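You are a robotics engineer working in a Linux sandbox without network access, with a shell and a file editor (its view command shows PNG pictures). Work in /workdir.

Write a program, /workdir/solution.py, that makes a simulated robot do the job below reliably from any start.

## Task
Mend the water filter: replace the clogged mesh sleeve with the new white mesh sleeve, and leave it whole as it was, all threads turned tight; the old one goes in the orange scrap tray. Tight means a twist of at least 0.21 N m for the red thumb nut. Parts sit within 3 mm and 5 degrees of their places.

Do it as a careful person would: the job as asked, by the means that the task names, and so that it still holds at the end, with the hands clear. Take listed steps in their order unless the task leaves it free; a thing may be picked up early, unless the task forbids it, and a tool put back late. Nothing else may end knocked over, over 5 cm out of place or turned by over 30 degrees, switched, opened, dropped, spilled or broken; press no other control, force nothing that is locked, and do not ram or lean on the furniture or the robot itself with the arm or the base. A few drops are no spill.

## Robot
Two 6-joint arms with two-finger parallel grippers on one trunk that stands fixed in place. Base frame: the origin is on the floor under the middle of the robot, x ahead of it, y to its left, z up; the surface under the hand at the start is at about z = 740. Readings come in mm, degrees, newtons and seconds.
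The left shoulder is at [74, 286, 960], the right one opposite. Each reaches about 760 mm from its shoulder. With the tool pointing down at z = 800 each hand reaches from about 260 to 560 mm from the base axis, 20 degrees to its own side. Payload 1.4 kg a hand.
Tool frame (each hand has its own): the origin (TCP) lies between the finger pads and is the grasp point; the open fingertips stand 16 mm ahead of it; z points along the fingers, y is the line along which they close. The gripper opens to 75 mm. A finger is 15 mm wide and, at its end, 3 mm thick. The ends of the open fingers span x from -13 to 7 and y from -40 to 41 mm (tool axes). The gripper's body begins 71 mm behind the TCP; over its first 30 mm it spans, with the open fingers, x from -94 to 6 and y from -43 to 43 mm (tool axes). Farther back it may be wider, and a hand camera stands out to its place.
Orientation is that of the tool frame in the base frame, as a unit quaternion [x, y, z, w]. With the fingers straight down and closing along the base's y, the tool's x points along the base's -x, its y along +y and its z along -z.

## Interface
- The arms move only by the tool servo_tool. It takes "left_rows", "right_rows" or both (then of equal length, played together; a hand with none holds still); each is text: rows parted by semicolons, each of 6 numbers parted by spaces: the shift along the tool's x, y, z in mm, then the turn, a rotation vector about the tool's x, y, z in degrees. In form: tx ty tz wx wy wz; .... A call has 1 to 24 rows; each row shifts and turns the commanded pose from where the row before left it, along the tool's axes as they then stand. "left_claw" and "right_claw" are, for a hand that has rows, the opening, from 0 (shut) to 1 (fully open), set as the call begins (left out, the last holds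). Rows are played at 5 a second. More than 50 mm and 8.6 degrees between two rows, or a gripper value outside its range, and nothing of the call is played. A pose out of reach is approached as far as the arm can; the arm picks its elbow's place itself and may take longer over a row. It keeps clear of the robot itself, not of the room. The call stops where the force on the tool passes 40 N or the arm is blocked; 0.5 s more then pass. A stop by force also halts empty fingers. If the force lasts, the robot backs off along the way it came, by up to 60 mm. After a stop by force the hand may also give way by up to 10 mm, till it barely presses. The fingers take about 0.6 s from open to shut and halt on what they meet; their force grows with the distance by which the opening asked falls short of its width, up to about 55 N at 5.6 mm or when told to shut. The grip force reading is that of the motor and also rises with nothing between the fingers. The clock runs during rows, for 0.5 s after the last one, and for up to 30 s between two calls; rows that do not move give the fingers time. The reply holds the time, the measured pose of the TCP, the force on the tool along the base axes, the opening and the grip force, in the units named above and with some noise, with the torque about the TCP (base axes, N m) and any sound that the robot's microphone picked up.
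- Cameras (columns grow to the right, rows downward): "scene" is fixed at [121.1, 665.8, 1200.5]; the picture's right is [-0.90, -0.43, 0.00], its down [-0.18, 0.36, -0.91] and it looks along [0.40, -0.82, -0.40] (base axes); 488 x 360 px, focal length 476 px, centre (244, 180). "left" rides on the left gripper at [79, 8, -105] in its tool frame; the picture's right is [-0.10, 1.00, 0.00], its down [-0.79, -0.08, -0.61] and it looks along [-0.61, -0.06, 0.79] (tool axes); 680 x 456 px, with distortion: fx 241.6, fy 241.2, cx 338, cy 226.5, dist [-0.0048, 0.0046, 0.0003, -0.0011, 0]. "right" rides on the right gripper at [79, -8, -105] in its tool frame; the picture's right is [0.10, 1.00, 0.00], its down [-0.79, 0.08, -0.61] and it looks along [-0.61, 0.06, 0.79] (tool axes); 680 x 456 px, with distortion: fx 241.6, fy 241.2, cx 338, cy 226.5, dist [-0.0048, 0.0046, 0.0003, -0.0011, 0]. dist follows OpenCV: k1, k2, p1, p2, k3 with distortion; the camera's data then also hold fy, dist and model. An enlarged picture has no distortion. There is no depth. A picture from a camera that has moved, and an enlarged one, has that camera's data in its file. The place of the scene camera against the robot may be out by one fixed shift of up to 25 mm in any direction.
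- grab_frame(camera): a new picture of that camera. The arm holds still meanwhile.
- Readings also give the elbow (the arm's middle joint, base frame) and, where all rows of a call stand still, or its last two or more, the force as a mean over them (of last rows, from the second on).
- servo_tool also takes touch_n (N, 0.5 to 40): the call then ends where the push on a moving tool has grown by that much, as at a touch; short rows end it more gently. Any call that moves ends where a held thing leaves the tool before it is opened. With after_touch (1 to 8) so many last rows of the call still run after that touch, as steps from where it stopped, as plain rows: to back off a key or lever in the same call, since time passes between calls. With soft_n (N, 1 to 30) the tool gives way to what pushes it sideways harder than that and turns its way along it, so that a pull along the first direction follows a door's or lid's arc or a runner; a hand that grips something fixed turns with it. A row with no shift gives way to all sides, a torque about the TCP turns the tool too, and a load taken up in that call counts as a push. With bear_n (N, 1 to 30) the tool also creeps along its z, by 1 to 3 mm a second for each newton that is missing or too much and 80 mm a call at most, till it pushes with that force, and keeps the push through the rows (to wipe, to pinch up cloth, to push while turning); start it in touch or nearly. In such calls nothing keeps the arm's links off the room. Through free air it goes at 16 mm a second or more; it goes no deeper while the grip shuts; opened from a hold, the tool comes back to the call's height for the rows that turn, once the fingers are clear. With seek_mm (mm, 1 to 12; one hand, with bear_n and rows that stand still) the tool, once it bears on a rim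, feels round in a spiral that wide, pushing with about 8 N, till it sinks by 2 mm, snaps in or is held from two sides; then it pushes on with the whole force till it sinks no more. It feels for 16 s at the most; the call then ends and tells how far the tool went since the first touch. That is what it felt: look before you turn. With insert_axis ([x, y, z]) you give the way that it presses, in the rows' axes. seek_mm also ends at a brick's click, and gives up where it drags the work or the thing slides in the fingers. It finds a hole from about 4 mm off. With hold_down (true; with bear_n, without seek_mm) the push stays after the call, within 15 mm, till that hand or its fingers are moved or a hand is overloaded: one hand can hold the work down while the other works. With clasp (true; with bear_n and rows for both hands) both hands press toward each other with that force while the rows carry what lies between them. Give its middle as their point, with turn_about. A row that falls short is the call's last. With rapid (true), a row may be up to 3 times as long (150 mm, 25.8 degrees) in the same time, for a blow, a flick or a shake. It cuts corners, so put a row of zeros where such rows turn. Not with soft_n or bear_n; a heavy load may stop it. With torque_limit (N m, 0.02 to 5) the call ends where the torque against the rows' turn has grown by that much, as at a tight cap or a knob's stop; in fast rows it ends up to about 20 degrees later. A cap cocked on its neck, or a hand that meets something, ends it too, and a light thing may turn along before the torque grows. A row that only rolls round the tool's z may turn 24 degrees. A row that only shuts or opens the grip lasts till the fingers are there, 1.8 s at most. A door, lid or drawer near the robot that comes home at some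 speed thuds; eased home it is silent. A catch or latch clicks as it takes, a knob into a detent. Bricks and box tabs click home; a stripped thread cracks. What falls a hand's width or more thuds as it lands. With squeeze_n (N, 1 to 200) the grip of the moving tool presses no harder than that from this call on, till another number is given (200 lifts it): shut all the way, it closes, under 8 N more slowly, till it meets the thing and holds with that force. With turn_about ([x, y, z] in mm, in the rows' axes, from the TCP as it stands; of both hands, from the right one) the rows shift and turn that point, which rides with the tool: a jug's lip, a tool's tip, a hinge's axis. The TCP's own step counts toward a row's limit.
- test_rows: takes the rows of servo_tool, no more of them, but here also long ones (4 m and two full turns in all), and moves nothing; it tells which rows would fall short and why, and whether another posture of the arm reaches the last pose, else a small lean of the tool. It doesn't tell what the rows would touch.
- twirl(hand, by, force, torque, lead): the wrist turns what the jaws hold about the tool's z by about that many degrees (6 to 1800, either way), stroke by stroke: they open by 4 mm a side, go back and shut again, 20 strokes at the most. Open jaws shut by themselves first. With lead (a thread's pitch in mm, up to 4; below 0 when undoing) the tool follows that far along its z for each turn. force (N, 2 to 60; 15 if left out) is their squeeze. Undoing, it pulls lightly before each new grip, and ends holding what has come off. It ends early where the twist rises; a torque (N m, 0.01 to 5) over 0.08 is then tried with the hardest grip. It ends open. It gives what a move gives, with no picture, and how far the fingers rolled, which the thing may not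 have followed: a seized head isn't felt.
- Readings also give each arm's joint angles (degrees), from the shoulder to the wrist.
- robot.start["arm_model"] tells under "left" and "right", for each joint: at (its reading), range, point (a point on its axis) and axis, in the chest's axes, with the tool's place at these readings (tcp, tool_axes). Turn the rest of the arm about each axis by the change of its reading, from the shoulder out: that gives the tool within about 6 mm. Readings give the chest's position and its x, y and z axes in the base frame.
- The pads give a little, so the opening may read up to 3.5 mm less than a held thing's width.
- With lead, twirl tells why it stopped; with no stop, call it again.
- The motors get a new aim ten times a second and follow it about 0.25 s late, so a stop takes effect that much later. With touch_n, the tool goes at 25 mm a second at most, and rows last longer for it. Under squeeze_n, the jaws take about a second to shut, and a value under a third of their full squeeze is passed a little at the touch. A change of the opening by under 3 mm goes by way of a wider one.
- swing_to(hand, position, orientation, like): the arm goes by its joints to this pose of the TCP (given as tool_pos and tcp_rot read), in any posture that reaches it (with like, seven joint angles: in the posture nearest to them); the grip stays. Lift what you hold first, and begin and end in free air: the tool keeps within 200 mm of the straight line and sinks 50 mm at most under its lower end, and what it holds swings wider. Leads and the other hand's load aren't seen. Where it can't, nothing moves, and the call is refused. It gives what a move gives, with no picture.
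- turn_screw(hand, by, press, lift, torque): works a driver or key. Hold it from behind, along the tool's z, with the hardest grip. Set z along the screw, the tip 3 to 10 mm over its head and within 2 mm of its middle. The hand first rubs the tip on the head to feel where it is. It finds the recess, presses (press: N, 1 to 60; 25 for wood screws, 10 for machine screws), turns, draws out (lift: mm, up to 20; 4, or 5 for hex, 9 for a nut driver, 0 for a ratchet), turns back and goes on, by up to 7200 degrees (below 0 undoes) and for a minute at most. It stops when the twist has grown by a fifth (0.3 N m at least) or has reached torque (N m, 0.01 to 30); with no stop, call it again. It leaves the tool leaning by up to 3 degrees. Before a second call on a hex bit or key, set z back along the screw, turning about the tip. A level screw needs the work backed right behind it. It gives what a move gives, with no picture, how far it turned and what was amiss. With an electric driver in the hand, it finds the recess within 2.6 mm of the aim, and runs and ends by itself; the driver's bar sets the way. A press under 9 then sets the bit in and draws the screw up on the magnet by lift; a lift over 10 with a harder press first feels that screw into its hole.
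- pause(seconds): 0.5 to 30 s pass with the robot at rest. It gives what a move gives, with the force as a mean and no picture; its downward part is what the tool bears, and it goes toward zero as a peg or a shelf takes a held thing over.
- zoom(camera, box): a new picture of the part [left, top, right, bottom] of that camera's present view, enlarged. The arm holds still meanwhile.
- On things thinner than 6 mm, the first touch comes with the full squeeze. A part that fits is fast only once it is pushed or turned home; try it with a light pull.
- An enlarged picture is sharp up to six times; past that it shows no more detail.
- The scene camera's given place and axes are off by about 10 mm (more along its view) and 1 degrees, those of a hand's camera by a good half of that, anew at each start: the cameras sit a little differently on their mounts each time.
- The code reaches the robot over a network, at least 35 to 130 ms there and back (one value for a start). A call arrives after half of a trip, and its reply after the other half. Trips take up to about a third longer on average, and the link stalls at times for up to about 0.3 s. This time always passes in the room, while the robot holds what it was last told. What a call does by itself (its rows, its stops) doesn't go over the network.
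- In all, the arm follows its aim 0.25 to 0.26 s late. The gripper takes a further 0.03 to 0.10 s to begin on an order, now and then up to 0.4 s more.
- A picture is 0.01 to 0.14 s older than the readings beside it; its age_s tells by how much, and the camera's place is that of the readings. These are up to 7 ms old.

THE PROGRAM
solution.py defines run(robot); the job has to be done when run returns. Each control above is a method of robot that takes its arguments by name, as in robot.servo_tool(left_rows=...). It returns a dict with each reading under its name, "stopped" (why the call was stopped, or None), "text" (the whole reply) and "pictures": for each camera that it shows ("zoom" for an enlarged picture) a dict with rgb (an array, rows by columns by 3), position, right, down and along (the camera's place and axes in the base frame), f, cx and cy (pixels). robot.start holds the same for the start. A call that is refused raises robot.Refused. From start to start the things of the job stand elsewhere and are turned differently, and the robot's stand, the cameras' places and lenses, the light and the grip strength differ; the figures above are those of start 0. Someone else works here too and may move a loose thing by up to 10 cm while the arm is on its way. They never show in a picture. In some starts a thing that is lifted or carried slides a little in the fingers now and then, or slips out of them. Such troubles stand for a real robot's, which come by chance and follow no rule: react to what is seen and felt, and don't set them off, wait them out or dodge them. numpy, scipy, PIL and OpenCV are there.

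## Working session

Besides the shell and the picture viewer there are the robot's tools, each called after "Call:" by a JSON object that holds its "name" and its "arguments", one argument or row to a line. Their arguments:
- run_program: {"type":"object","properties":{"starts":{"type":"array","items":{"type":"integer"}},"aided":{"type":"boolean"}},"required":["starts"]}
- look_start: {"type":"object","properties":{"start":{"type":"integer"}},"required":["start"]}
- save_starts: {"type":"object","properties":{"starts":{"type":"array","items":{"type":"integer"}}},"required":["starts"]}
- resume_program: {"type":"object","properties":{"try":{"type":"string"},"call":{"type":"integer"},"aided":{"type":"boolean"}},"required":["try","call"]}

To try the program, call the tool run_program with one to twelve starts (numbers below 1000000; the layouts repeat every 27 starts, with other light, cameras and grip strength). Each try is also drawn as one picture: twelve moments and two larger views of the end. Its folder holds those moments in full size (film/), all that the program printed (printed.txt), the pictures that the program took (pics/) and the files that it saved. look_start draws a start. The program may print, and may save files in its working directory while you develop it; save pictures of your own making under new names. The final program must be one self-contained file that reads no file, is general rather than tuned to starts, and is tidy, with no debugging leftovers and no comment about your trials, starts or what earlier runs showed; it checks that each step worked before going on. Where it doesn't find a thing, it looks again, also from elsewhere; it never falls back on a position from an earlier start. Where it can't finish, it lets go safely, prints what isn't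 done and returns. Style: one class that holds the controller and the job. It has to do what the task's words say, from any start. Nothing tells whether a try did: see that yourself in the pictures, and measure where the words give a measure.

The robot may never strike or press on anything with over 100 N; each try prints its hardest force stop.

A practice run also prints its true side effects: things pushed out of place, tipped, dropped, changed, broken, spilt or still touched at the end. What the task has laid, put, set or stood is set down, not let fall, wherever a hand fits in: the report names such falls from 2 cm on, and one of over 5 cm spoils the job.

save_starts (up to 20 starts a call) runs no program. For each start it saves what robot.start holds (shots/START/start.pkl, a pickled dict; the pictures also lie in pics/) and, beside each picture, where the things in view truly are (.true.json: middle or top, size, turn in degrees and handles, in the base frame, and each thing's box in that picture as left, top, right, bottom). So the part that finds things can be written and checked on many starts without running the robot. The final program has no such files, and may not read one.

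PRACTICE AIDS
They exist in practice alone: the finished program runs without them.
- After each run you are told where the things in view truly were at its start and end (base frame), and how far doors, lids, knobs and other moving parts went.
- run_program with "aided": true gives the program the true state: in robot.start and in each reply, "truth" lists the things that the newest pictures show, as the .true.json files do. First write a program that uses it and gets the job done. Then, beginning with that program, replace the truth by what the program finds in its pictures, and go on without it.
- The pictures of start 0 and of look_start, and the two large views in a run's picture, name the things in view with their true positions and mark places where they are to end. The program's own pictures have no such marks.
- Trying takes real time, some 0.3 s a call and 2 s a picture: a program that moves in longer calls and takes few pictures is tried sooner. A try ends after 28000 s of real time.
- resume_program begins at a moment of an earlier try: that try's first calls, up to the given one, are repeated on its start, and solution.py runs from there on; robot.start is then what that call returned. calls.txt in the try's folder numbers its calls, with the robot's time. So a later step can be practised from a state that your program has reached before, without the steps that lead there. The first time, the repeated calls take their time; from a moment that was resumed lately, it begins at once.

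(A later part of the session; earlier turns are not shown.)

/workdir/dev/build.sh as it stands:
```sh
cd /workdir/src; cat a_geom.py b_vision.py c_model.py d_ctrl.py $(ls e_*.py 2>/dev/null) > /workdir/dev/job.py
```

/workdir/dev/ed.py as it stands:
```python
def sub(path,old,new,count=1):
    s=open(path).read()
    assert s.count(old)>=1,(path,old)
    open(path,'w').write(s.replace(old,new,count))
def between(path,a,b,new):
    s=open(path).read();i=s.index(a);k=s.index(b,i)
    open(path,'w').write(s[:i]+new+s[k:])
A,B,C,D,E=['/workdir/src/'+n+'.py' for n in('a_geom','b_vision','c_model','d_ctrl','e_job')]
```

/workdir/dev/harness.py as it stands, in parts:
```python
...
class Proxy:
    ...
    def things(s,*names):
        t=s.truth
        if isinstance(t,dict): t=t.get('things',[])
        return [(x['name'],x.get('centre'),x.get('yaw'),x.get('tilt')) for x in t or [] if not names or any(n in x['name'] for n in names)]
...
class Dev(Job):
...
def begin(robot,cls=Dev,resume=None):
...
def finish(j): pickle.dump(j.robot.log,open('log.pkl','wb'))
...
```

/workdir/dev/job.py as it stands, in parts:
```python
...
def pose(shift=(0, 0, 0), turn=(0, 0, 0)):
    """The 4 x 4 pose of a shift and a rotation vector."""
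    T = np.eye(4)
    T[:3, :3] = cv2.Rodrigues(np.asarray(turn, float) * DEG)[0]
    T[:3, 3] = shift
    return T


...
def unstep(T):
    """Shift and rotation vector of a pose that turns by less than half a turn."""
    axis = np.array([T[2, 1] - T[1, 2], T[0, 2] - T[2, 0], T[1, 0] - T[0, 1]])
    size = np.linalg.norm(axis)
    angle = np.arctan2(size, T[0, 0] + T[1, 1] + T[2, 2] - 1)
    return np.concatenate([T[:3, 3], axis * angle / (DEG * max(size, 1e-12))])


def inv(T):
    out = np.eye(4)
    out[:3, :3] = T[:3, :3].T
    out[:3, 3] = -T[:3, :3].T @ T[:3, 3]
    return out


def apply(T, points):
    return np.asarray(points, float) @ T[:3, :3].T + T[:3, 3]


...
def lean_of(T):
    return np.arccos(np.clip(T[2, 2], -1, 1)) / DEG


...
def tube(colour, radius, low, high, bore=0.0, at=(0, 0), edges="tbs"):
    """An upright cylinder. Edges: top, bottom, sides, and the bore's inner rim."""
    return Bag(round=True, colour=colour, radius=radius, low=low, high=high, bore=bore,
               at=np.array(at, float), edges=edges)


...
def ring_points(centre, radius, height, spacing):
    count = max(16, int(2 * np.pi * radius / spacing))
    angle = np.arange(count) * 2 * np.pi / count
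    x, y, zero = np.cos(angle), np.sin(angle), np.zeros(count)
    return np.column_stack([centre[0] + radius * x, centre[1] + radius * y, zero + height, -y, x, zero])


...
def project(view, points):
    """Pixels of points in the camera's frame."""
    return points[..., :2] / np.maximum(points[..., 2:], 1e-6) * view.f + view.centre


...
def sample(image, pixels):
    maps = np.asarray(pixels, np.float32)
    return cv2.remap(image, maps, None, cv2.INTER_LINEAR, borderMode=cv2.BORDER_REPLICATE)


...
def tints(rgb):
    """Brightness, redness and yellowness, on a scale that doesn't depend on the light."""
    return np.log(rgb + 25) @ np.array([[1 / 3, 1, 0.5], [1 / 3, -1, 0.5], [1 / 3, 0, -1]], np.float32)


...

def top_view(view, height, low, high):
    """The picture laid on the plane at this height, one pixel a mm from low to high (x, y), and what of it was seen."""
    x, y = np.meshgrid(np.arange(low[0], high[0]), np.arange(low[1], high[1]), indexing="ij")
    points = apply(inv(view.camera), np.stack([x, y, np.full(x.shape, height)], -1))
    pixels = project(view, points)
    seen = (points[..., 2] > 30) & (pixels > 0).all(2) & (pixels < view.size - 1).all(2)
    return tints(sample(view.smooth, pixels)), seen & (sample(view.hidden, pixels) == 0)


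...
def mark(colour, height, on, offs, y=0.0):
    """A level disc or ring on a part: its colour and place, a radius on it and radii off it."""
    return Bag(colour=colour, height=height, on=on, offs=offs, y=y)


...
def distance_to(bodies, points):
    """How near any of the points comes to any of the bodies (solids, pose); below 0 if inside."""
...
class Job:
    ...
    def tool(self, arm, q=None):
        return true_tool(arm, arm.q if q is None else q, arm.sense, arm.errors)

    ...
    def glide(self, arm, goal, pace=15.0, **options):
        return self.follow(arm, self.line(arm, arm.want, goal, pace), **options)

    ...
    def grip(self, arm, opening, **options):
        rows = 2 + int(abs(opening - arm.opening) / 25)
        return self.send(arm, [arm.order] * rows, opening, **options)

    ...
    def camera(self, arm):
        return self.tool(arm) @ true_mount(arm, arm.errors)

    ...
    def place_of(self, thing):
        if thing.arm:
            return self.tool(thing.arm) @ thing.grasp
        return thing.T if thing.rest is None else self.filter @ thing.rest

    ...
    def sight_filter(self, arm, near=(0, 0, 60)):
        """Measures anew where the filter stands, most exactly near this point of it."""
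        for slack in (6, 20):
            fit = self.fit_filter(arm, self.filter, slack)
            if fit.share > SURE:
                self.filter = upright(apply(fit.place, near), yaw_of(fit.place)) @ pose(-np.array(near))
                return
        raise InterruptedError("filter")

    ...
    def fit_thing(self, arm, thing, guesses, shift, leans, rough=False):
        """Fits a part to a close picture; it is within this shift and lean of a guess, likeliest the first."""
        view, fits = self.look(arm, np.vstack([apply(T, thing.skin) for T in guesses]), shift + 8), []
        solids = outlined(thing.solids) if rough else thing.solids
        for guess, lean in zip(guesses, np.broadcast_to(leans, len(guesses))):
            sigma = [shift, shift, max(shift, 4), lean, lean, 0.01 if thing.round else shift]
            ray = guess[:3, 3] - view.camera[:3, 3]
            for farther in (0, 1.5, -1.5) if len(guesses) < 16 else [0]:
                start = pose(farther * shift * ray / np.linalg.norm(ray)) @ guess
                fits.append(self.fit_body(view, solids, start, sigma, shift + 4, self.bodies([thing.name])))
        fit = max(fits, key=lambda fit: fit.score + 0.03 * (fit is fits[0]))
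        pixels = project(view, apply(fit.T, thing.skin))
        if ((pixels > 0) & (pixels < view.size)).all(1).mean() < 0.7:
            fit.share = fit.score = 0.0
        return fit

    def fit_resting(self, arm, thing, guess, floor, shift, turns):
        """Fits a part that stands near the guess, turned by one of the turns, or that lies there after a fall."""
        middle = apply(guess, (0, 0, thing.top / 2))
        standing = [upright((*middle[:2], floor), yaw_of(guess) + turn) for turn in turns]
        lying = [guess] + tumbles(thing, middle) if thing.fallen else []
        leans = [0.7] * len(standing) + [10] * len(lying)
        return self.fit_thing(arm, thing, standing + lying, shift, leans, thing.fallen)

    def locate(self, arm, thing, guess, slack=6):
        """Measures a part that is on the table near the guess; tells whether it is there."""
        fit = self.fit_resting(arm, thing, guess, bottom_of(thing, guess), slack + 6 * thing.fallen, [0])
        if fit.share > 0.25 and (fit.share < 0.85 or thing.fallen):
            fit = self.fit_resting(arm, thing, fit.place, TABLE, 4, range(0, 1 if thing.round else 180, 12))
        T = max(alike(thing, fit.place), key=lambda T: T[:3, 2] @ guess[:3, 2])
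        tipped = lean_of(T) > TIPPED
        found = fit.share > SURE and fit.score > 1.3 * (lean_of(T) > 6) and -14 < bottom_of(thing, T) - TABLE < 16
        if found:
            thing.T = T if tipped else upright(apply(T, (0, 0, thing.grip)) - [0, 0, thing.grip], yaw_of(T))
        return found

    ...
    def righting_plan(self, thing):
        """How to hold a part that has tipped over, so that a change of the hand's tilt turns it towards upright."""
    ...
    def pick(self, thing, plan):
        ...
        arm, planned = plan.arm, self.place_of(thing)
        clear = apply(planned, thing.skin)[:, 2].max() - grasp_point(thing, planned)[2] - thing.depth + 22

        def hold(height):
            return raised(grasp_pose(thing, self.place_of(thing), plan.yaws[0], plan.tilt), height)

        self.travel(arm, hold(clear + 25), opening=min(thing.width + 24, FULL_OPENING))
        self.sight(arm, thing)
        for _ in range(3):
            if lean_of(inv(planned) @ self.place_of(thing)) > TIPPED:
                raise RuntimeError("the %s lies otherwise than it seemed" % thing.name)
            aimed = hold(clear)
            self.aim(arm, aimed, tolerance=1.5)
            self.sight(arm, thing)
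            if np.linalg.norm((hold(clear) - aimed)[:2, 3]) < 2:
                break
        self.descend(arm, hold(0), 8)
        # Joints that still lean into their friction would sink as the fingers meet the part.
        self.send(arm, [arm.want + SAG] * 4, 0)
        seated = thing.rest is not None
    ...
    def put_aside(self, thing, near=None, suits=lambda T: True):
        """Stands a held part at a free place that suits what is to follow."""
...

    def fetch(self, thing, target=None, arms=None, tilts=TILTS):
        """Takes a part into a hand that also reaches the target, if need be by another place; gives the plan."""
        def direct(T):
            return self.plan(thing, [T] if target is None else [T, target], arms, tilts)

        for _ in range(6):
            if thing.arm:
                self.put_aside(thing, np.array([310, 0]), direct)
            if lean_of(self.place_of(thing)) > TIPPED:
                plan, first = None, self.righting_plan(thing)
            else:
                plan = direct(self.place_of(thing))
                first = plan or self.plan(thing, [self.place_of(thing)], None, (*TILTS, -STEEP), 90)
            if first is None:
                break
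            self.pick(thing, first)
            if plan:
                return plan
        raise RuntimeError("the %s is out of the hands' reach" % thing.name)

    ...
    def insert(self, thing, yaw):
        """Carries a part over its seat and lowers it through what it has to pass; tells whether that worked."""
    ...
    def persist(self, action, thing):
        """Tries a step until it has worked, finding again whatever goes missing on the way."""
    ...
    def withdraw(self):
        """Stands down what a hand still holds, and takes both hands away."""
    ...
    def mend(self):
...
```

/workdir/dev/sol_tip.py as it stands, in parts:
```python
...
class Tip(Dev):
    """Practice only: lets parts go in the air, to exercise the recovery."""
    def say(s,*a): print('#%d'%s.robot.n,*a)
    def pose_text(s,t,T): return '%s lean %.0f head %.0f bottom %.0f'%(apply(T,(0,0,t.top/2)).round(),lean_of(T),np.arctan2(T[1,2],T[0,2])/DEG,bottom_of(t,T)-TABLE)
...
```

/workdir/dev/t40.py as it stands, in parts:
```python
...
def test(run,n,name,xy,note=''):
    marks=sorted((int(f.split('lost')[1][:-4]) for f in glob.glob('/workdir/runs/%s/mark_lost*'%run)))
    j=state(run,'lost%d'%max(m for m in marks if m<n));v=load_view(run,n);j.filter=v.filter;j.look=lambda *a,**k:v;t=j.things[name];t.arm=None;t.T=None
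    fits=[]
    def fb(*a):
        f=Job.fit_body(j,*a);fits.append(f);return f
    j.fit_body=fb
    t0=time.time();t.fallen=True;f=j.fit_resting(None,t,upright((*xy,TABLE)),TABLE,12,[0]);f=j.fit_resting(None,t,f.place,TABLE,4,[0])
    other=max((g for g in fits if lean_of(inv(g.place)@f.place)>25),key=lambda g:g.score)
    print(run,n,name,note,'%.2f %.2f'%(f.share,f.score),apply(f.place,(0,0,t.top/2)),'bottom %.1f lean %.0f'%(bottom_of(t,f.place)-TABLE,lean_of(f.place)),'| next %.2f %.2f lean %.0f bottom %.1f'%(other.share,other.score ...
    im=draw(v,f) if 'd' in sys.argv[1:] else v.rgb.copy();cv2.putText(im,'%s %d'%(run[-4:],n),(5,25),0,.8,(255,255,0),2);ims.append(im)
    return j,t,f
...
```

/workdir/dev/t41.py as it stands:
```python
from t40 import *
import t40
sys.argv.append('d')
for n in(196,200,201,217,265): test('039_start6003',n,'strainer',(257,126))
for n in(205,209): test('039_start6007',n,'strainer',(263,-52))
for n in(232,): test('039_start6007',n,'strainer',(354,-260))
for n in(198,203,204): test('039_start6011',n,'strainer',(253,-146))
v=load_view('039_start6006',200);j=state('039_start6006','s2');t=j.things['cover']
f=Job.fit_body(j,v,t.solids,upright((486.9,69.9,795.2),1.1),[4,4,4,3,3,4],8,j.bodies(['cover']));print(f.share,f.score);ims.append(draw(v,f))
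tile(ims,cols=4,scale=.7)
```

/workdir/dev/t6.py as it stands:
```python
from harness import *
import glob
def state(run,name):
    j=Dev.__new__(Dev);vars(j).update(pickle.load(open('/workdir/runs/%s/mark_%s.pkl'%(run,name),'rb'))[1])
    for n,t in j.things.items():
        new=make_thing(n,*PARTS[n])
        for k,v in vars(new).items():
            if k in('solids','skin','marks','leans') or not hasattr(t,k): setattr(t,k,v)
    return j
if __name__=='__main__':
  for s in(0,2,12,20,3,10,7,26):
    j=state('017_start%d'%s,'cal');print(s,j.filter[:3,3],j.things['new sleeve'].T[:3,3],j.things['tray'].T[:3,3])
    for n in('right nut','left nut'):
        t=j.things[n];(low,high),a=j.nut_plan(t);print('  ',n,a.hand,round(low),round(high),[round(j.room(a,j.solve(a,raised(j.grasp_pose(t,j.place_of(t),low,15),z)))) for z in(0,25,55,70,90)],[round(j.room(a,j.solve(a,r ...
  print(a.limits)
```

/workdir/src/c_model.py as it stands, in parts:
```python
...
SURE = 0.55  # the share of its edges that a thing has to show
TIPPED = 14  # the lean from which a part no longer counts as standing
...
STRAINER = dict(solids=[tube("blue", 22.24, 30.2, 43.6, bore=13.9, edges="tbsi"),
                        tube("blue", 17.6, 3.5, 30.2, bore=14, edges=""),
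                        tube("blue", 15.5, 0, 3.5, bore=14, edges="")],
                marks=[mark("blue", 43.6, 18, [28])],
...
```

View /workdir/dev/m.png

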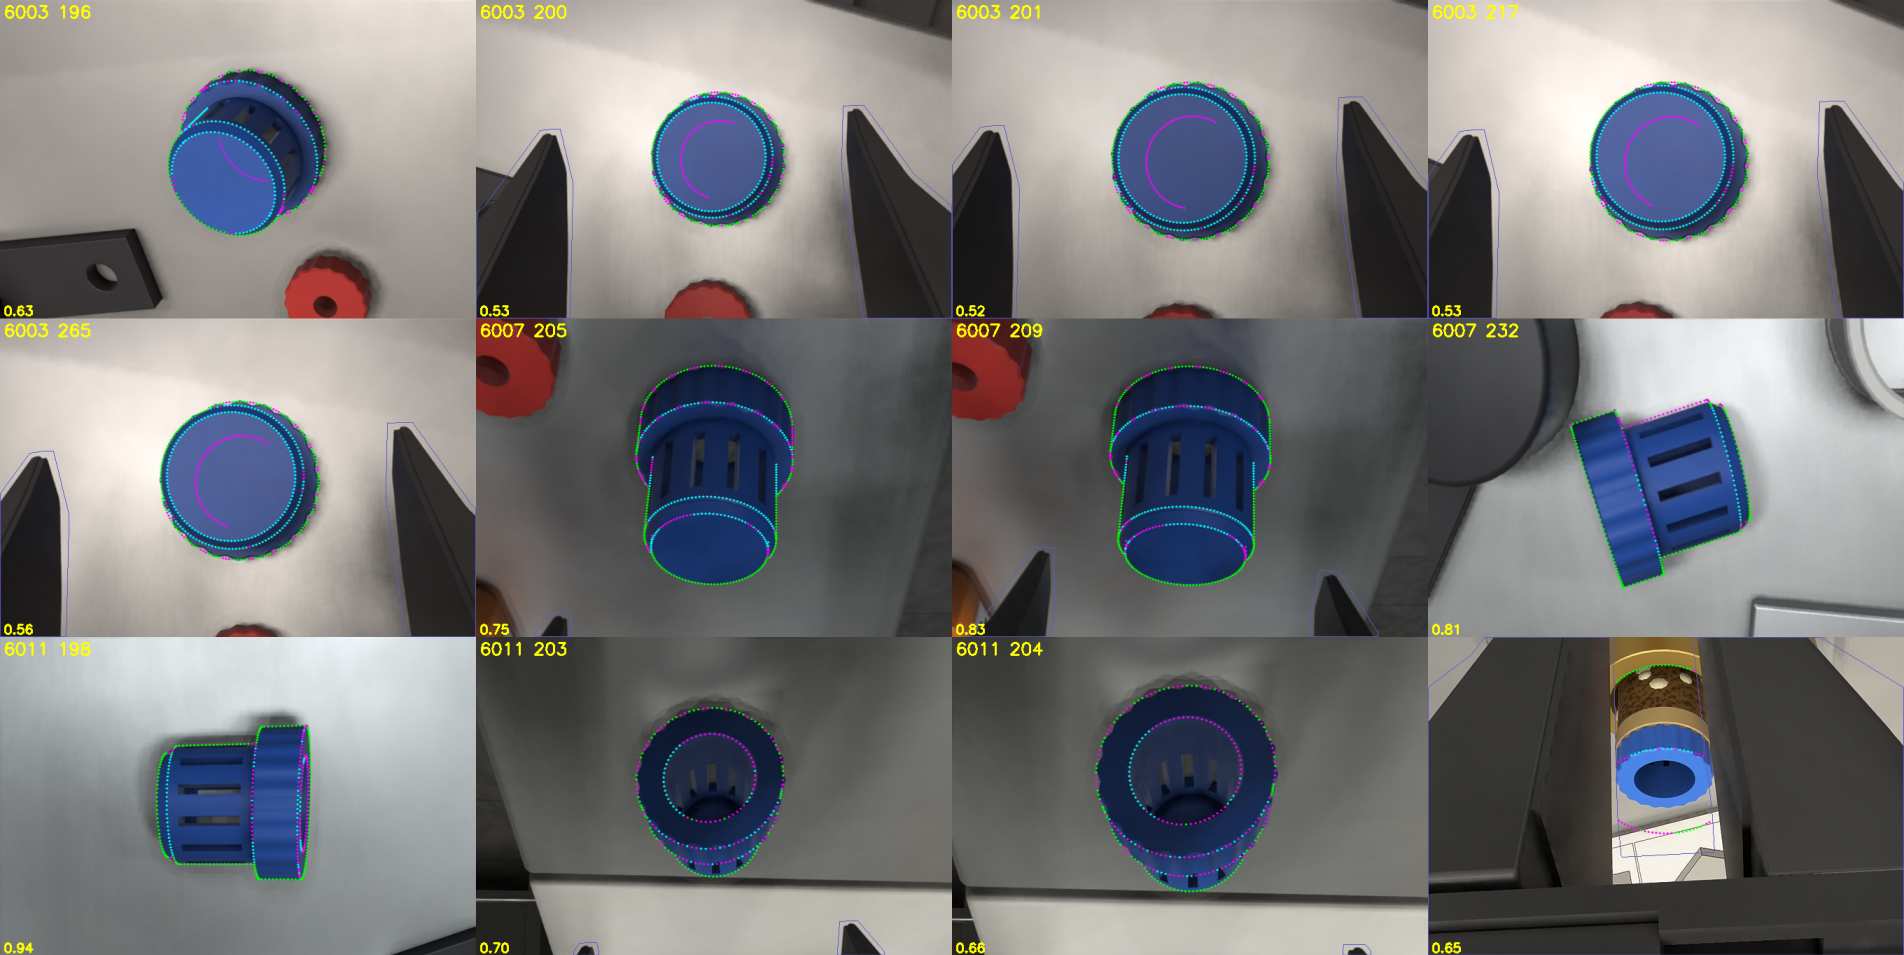

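```bash
cd /workdir; export OMP_NUM_THREADS=1; PYTHONPATH=dev python3 - <<'E'
from ed import *
sub(C,'''edges=""),
                        tube("blue", 15.5, 0, 3.5, bore=14, edges="")],''','''edges=""), tube("blue", 15.5, 0, 3.5, edges="")],''')
sub(B,'''def top_view(view''','''def blemish(view, solid, T):
    """How uneven the picture is on the plain top of a tube at pose T in the camera; 0 if that faces away."""
    radii = np.linspace(solid.bore + 2, solid.radius - 2, 12)
    rings = [ring_points(solid.at, radius, solid.high, 1e3)[:, :3] for radius in radii]
    brightness = tints(sample(view.smooth, project(view, apply(T, rings))))[..., 0]
    return np.median(np.abs(np.diff(brightness, axis=0)).max(0)) * (inv(T)[2, 3] > solid.high + 80)


def top_view(view''')
s=open(E).read()
a=s.index('        fit = max(fits, key=lambda fit: fit.score + 0.03');b=s.index('    def fit_resting')
s=s[:a]+'''        flaws = [3 * blemish(view, solids[0], fit.T) if rough else 0 for fit in fits]
        fit = fits[np.argmax([fit.score - flaw + 0.03 * (fit is fits[0]) for fit, flaw in zip(fits, flaws)])]
        pixels = project(view, apply(fit.T, thing.skin))
        fit.hidden = (sample(view.hidden, pixels[None]) > 0).mean()
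        if ((pixels > 0) & (pixels < view.size)).all(1).mean() < 0.7:
            fit.share = fit.score = 0.0
        return fit

'''+s[b:]
open(E,'w').write(s)
sub(E,'fit.score > 1.3 * (lean_of(T) > 6)','fit.score > 1.15 * (lean_of(T) > 6)')
sub(E,'''        if fit.share > SURE:
            thing.rest = inv(self.filter) @ fit.place
        return fit.share > SURE
''','''        if fit.share > SURE and fit.hidden < 0.5:
            thing.rest = inv(self.filter) @ fit.place
        return thing.rest is not None
''')
sub(E,'''        def hold(height):
            return''','''        def hold(height):
            if lean_of(inv(planned) @ self.place_of(thing)) > TIPPED:
                raise RuntimeError("the %s lies otherwise than it seemed" % thing.name)
            return''')
sub(E,'''        for _ in range(3):
            if lean_of(inv(planned) @ self.place_of(thing)) > TIPPED:
                raise RuntimeError("the %s lies otherwise than it seemed" % thing.name)
''','''        for _ in range(3):
''')
E
bash dev/build.sh; awk 'length>120' src/*.py; cd dev; sed -i "s/'dist %.0f'%f.T\[2,3\]/'blem %.3f %.3f'%(blemish(v,t.solids[0],f.T),blemish(v,t.solids[0],other.T))/" t40.py; (python3 t40.py > d0.txt & (python3 t41.py; python3 t33.py) > d1.txt; wait); cut -c10- d0.txt d1.txt
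```

```text
6010 156 left nut  0.81 1.67 [227.34 202.65 748.13] bottom -0.6 lean 180 | next 0.80 1.53 lean 0 bottom -6.3 blem 0.000 0.270
6010 163 left nut  0.75 1.61 [227.91 208.36 754.93] bottom 6.1 lean 179 | next 0.92 1.78 lean 0 bottom -1.6 blem 0.000 0.358
6010 173 left nut  0.90 1.67 [227.02 205.46 749.06] bottom -0.3 lean 177 | next 0.88 1.67 lean 0 bottom -5.2 blem 0.000 0.215
6010 179 left nut  0.81 1.66 [226.7  205.11 750.09] bottom 1.2 lean 179 | next 0.92 1.76 lean 0 bottom -6.4 blem 0.000 0.252
6010 195 left nut  0.91 1.78 [267.77 179.36 748.91] bottom 0.2 lean 179 | next 0.62 1.16 lean 45 bottom -13.1 blem 0.000 0.291
6010 203 left nut  0.78 1.66 [267.4  180.2  750.13] bottom 1.4 lean 179 | next 0.96 1.86 lean 0 bottom -6.4 blem 0.000 0.326
6010 212 left nut  0.86 1.66 [268.98 183.12 755.48] bottom 6.8 lean 180 | next 0.79 1.53 lean 1 bottom 0.4 blem 0.000 0.183
6010 224 left nut  0.87 1.59 [265.75 179.84 749.33] bottom 0.1 lean 178 | next 0.94 1.64 lean 5 bottom -8.2 blem 0.000 0.257
6005 96 right nut  0.91 1.66 [ 284.1  -193.4   751.03] bottom 0.7 lean 173 | next 0.83 1.56 lean 0 bottom -6.3 blem 0.000 0.267
6005 101 right nut  0.84 1.66 [ 286.24 -193.45  748.72] bottom -0.1 lean 179 | next 0.88 1.67 lean 1 bottom -6.9 blem 0.000 0.222
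6005 105 right nut  0.88 1.64 [ 286.31 -193.96  748.44] bottom -0.3 lean 179 | next 0.78 1.54 lean 0 bottom -6.8 blem 0.000 0.170
6008 199 right nut  0.97 1.85 [313.11  86.89 746.73] bottom -2.1 lean 179 | next 0.95 1.83 lean 0 bottom -7.9 blem 0.000 0.239
6005 128 right nut  0.89 1.67 [ 341.62 -190.6   747.33] bottom -1.5 lean 1 | next 0.95 1.56 lean 179 bottom 4.2 blem 0.007 0.000
6005 133 right nut  0.86 1.65 [ 341.66 -189.66  747.74] bottom -1.0 lean 0 | next 0.86 1.50 lean 178 bottom 4.8 blem 0.019 0.000
6005 137 right nut  0.87 1.69 [ 341.86 -189.35  747.79] bottom -0.9 lean 0 | next 0.70 1.27 lean 178 bottom 5.6 blem 0.017 0.000
6010 272 left nut  0.83 1.63 [ 260.84 -170.93  746.38] bottom -2.3 lean 0 | next 0.83 1.48 lean 179 bottom 3.7 blem 0.013 0.000
6003 196 strainer  0.71 1.50 [257.41 125.59 758.72] bottom -3.1 lean 179 | next 0.29 0.59 lean 1 bottom -5.6 blem 0.000 0.099
6003 200 strainer  0.70 1.51 [256.74 126.09 762.14] bottom 0.2 lean 179 | next 0.29 0.51 lean 64 bottom 13.3 blem 0.000 0.000
6003 201 strainer  0.74 1.58 [256.91 126.15 762.22] bottom 0.3 lean 179 | next 0.30 0.53 lean 64 bottom 12.7 blem 0.000 0.000
6003 217 strainer  0.72 1.56 [256.91 126.25 761.87] bottom -0.0 lean 179 | next 0.28 0.47 lean 57 bottom 15.1 blem 0.000 0.000
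6003 265 strainer  0.76 1.62 [256.79 126.78 762.56] bottom 0.7 lean 179 | next 0.28 0.50 lean 63 bottom 17.8 blem 0.000 0.000
6007 205 strainer  0.75 1.49 [263.23 -52.11 762.  ] bottom 0.3 lean 180 | next 0.44 0.74 lean 87 bottom 6.6 blem 0.000 0.127
6007 209 strainer  0.83 1.61 [263.51 -52.15 762.13] bottom 0.4 lean 180 | next 0.40 0.70 lean 84 bottom -1.2 blem 0.000 0.000
6007 232 strainer  0.81 1.59 [ 354.04 -259.8   762.22] bottom 1.6 lean 81 | next 0.29 0.52 lean 0 bottom -5.4 blem 0.000 0.044
6011 198 strainer  0.94 1.64 [ 253.02 -145.76  762.74] bottom 2.0 lean 79 | next 0.32 0.63 lean 83 bottom -0.5 blem 0.000 0.000
6011 203 strainer  0.73 1.31 [ 253.3  -148.06  762.51] bottom 1.9 lean 80 | next 0.26 0.53 lean 87 bottom -2.2 blem 0.016 0.000
6011 204 strainer  0.75 1.35 [ 253.45 -148.23  762.72] bottom 2.2 lean 80 | next 0.24 0.49 lean 84 bottom -1.8 blem 0.014 0.000
235294118 1.2821939586645468
5239 151 left nut 0.95 1.82 [380.16 -34.17 749.49] bottom 736.1 lean 55 head 179 | next 1.64 lean 33 bottom 745.5 4.1s
64(1.169591206634421), 'right', np.float64(27.75), [np.float64(358.8989702486183)])
5239 335 left nut 0.89 1.68 [380.81 -32.74 752.71] bottom 739.5 lean 54 head 177 | next 1.43 lean 39 bottom 738.0 6.6s
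64(1.0992776479181732), 'left', np.float64(27.75), [np.float64(356.64758514679727)])
5243 100 right nut 0.91 1.78 [ 341.72 -123.68  747.02] bottom 738.1 lean 179 head -177 | next 1.78 lean 0 bottom 732.2 4.4s
64(-5.270208118688913), 'left', np.float64(-37.0), [np.float64(-177.16981928925904)]) 1.4392473697662354
5243 391 right nut 0.93 1.76 [ 343.4  -122.72  748.37] bottom 739.6 lean 179 head 173 | next 1.51 lean 0 bottom 733.2 6.6s
64(-4.966849772557072), 'left', np.float64(-37.0), [np.float64(192.5099758352501)]) 1.4845623970031738
5245 94 right nut 0.90 1.59 [ 267.23 -137.85  748.59] bottom 739.9 lean 0 head -66 | next 1.49 lean 179 bottom 744.4 4.7s
```

```bash
cd /workdir; export OMP_NUM_THREADS=1; PYTHONPATH=dev python3 - <<'E'
from ed import *
sub(B,'''def blemish(view, solid, T):
    """How uneven the picture is on the plain top of a tube at pose T in the camera; 0 if that faces away."""''','''def marred(view, solid, T):
    """Tells whether the picture shows edges on what should be the plain top of a tube at pose T in the camera."""''')
sub(B,'return np.median(np.abs(np.diff(brightness, axis=0)).max(0)) * (inv(T)[2, 3] > solid.high + 80)','return inv(T)[2, 3] > solid.high + 80 and np.median(np.abs(np.diff(brightness, axis=0)).max(0)) > 0.08')
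sub(E,'''        flaws = [3 * blemish(view, solids[0], fit.T) if rough else 0 for fit in fits]
        fit = fits[np.argmax([fit.score - flaw + 0.03 * (fit is fits[0]) for fit, flaw in zip(fits, flaws)])]
''','''        fit = max(fits, key=lambda f: f.score + 0.03 * (f is fits[0]) - 0.4 * (rough and marred(view, solids[0], f.T)))
''')
sub(E,'''    def fetch(self''','''    def clear_around(self, thing):
        """Takes away the parts that stand too close to a fallen one for the fingers to get around it."""
        def shift(other):
            self.fetch(other)
            self.put_aside(other)
            return True

        outside = apply(self.place_of(thing), thing.skin)
        for other in self.things.values():
            if other.name not in ("tray", "old sleeve") and other.T is not None and lean_of(other.T) < TIPPED:
                if distance_to([(other.solids, other.T)], outside) < 25:
                    self.persist(shift, other)

    def fetch(self''')
sub(E,'''                plan, first = None, self.righting_plan(thing)
''','''                if self.righting_plan(thing) is None:
                    self.clear_around(thing)
                plan, first = None, self.righting_plan(thing)
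''')
E
bash dev/build.sh; awk 'length>120' src/*.py; cd dev; sed -i 's/blemish(/marred(/g' t40.py; python3 t40.py | cut -c10-100
cat > t42.py <<'E'
from t6 import *
j=state('039_start6007',sorted(glob.glob('/workdir/runs/039_start6007/mark_lost*'))[-1].split('mark_')[1][:-4]);t=j.things['strainer'];print(t.T,j.righting_plan(t))
j.persist=lambda a,o:print('shift',o.name,j.plan(o,[o.T]) and 'can') or setattr(o,'T',None)
j.clear_around(t);p=j.righting_plan(t);print(p and (p.merit,p.arm.hand,p.tilt,p.yaws))
E
python3 t42.py
```

```text
6010 156 left nut  0.81 1.67 [227.34 202.65 748.13] bottom -0.6 lean 180 | next 0.80 1.53 l
6010 163 left nut  0.75 1.61 [227.91 208.36 754.93] bottom 6.1 lean 179 | next 0.92 1.78 le
6010 173 left nut  0.90 1.67 [227.02 205.46 749.06] bottom -0.3 lean 177 | next 0.88 1.67 l
6010 179 left nut  0.81 1.66 [226.7  205.11 750.09] bottom 1.2 lean 179 | next 0.92 1.76 le
6010 195 left nut  0.91 1.78 [267.77 179.36 748.91] bottom 0.2 lean 179 | next 0.62 1.16 le
6010 203 left nut  0.78 1.66 [267.4  180.2  750.13] bottom 1.4 lean 179 | next 0.96 1.86 le
6010 212 left nut  0.86 1.66 [268.98 183.12 755.48] bottom 6.8 lean 180 | next 0.79 1.53 le
6010 224 left nut  0.87 1.59 [265.75 179.84 749.33] bottom 0.1 lean 178 | next 0.94 1.64 le
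6005 96 right nut  0.91 1.66 [ 284.1  -193.4   751.03] bottom 0.7 lean 173 | next 0.83 1.56
6005 101 right nut  0.84 1.66 [ 286.24 -193.45  748.72] bottom -0.1 lean 179 | next 0.88 1.
6005 105 right nut  0.88 1.64 [ 286.31 -193.96  748.44] bottom -0.3 lean 179 | next 0.78 1.
6008 199 right nut  0.97 1.85 [313.11  86.89 746.73] bottom -2.1 lean 179 | next 0.95 1.83 
6005 128 right nut  0.89 1.67 [ 341.62 -190.6   747.33] bottom -1.5 lean 1 | next 0.95 1.56
6005 133 right nut  0.86 1.65 [ 341.66 -189.66  747.74] bottom -1.0 lean 0 | next 0.86 1.50
6005 137 right nut  0.87 1.69 [ 341.86 -189.35  747.79] bottom -0.9 lean 0 | next 0.70 1.27
6010 272 left nut  0.83 1.63 [ 260.84 -170.93  746.38] bottom -2.3 lean 0 | next 0.83 1.48 
[[   0.08    0.94    0.34  347.57]
 [  -0.16    0.35   -0.92 -238.71]
 [  -0.98    0.02    0.17  756.24]
 [   0.      0.      0.      1.  ]] None
shift cover can
(np.float64(1.4827227168278256), 'right', np.float64(-37.0), [np.float64(-69.79953709375383)])
```

```bash
cd /workdir/dev; cat > sol_tip2.py <<'E'
import sys,traceback,os; sys.path.insert(0,'/workdir/dev')
from sol_tip import *
class Tip2(Tip):
    """Practice only: lets parts go over the filter, to exercise the recovery."""
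    def maybe(s,t,when):
        if (t.name,when) in s.over:
            off=s.over.pop((t.name,when));arm=t.arm;a=s.rng.uniform(90,270)*DEG
            if off: s.glide(arm,pose((off*np.cos(a),off*np.sin(a),0))@s.tool(arm,arm.want),10)
            s.say('DROP',when,t.name,s.pose_text(t,s.place_of(t)))
            s.robot.servo_tool(**{arm.hand+'_rows':'0 0 0 0 0 0;0 0 0 0 0 0;0 0 0 0 0 0',arm.hand+'_claw':min((t.width+12)/75,1)})
            s.grip(arm,0)
    def line_up(s,t,*a): s.maybe(t,'in');Tip.line_up(s,t,*a)
    def carry(s,t,T): s.maybe(t,'out');Tip.carry(s,t,T)
    def spot_seated(s,arm,t):
        ok=Tip.spot_seated(s,arm,t)
        if ok: s.say('  seated',t.name,unstep(inv(t.seat)@t.rest).round(1))
        return ok
    def note(s,*a):
        if s.robot.n>760 and not getattr(s,'ending',0): s.say('too long');raise Enough
        return Dev.note(s,*a)
    def persist(s,action,t): Dev.persist(s,action,t)
def run(robot):
    j=begin(robot,Tip2);n=int(os.getcwd().split('start')[-1]);j.rng=np.random.default_rng(n)
    j.todo={'strainer':[(50,50)]} if n%3==2 else {}
    j.over=[{('new sleeve','in'):0,('left nut','in'):0,('right nut','in'):4},
            {('strainer','in'):3,('cover','in'):3},
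            {('right nut','in'):14},
            {('old sleeve','out'):0,('new sleeve','in'):20},
            {('cover','out'):0,('strainer','out'):15,('left nut','out'):25},
            {('right nut','out'):0,('cover','in'):15}][n%6]
    try: j.mend()
    except Enough: j.ending=1;j.mark('done');j.withdraw()
    except Exception: traceback.print_exc(file=sys.stdout)
    finally: finish(j)
E
python3 -c "import sol_tip2"; cp sol_tip2.py ../solution.py; cd ..; rm -r src_v10; cp -r src src_v10
```

```text
(no output)
```

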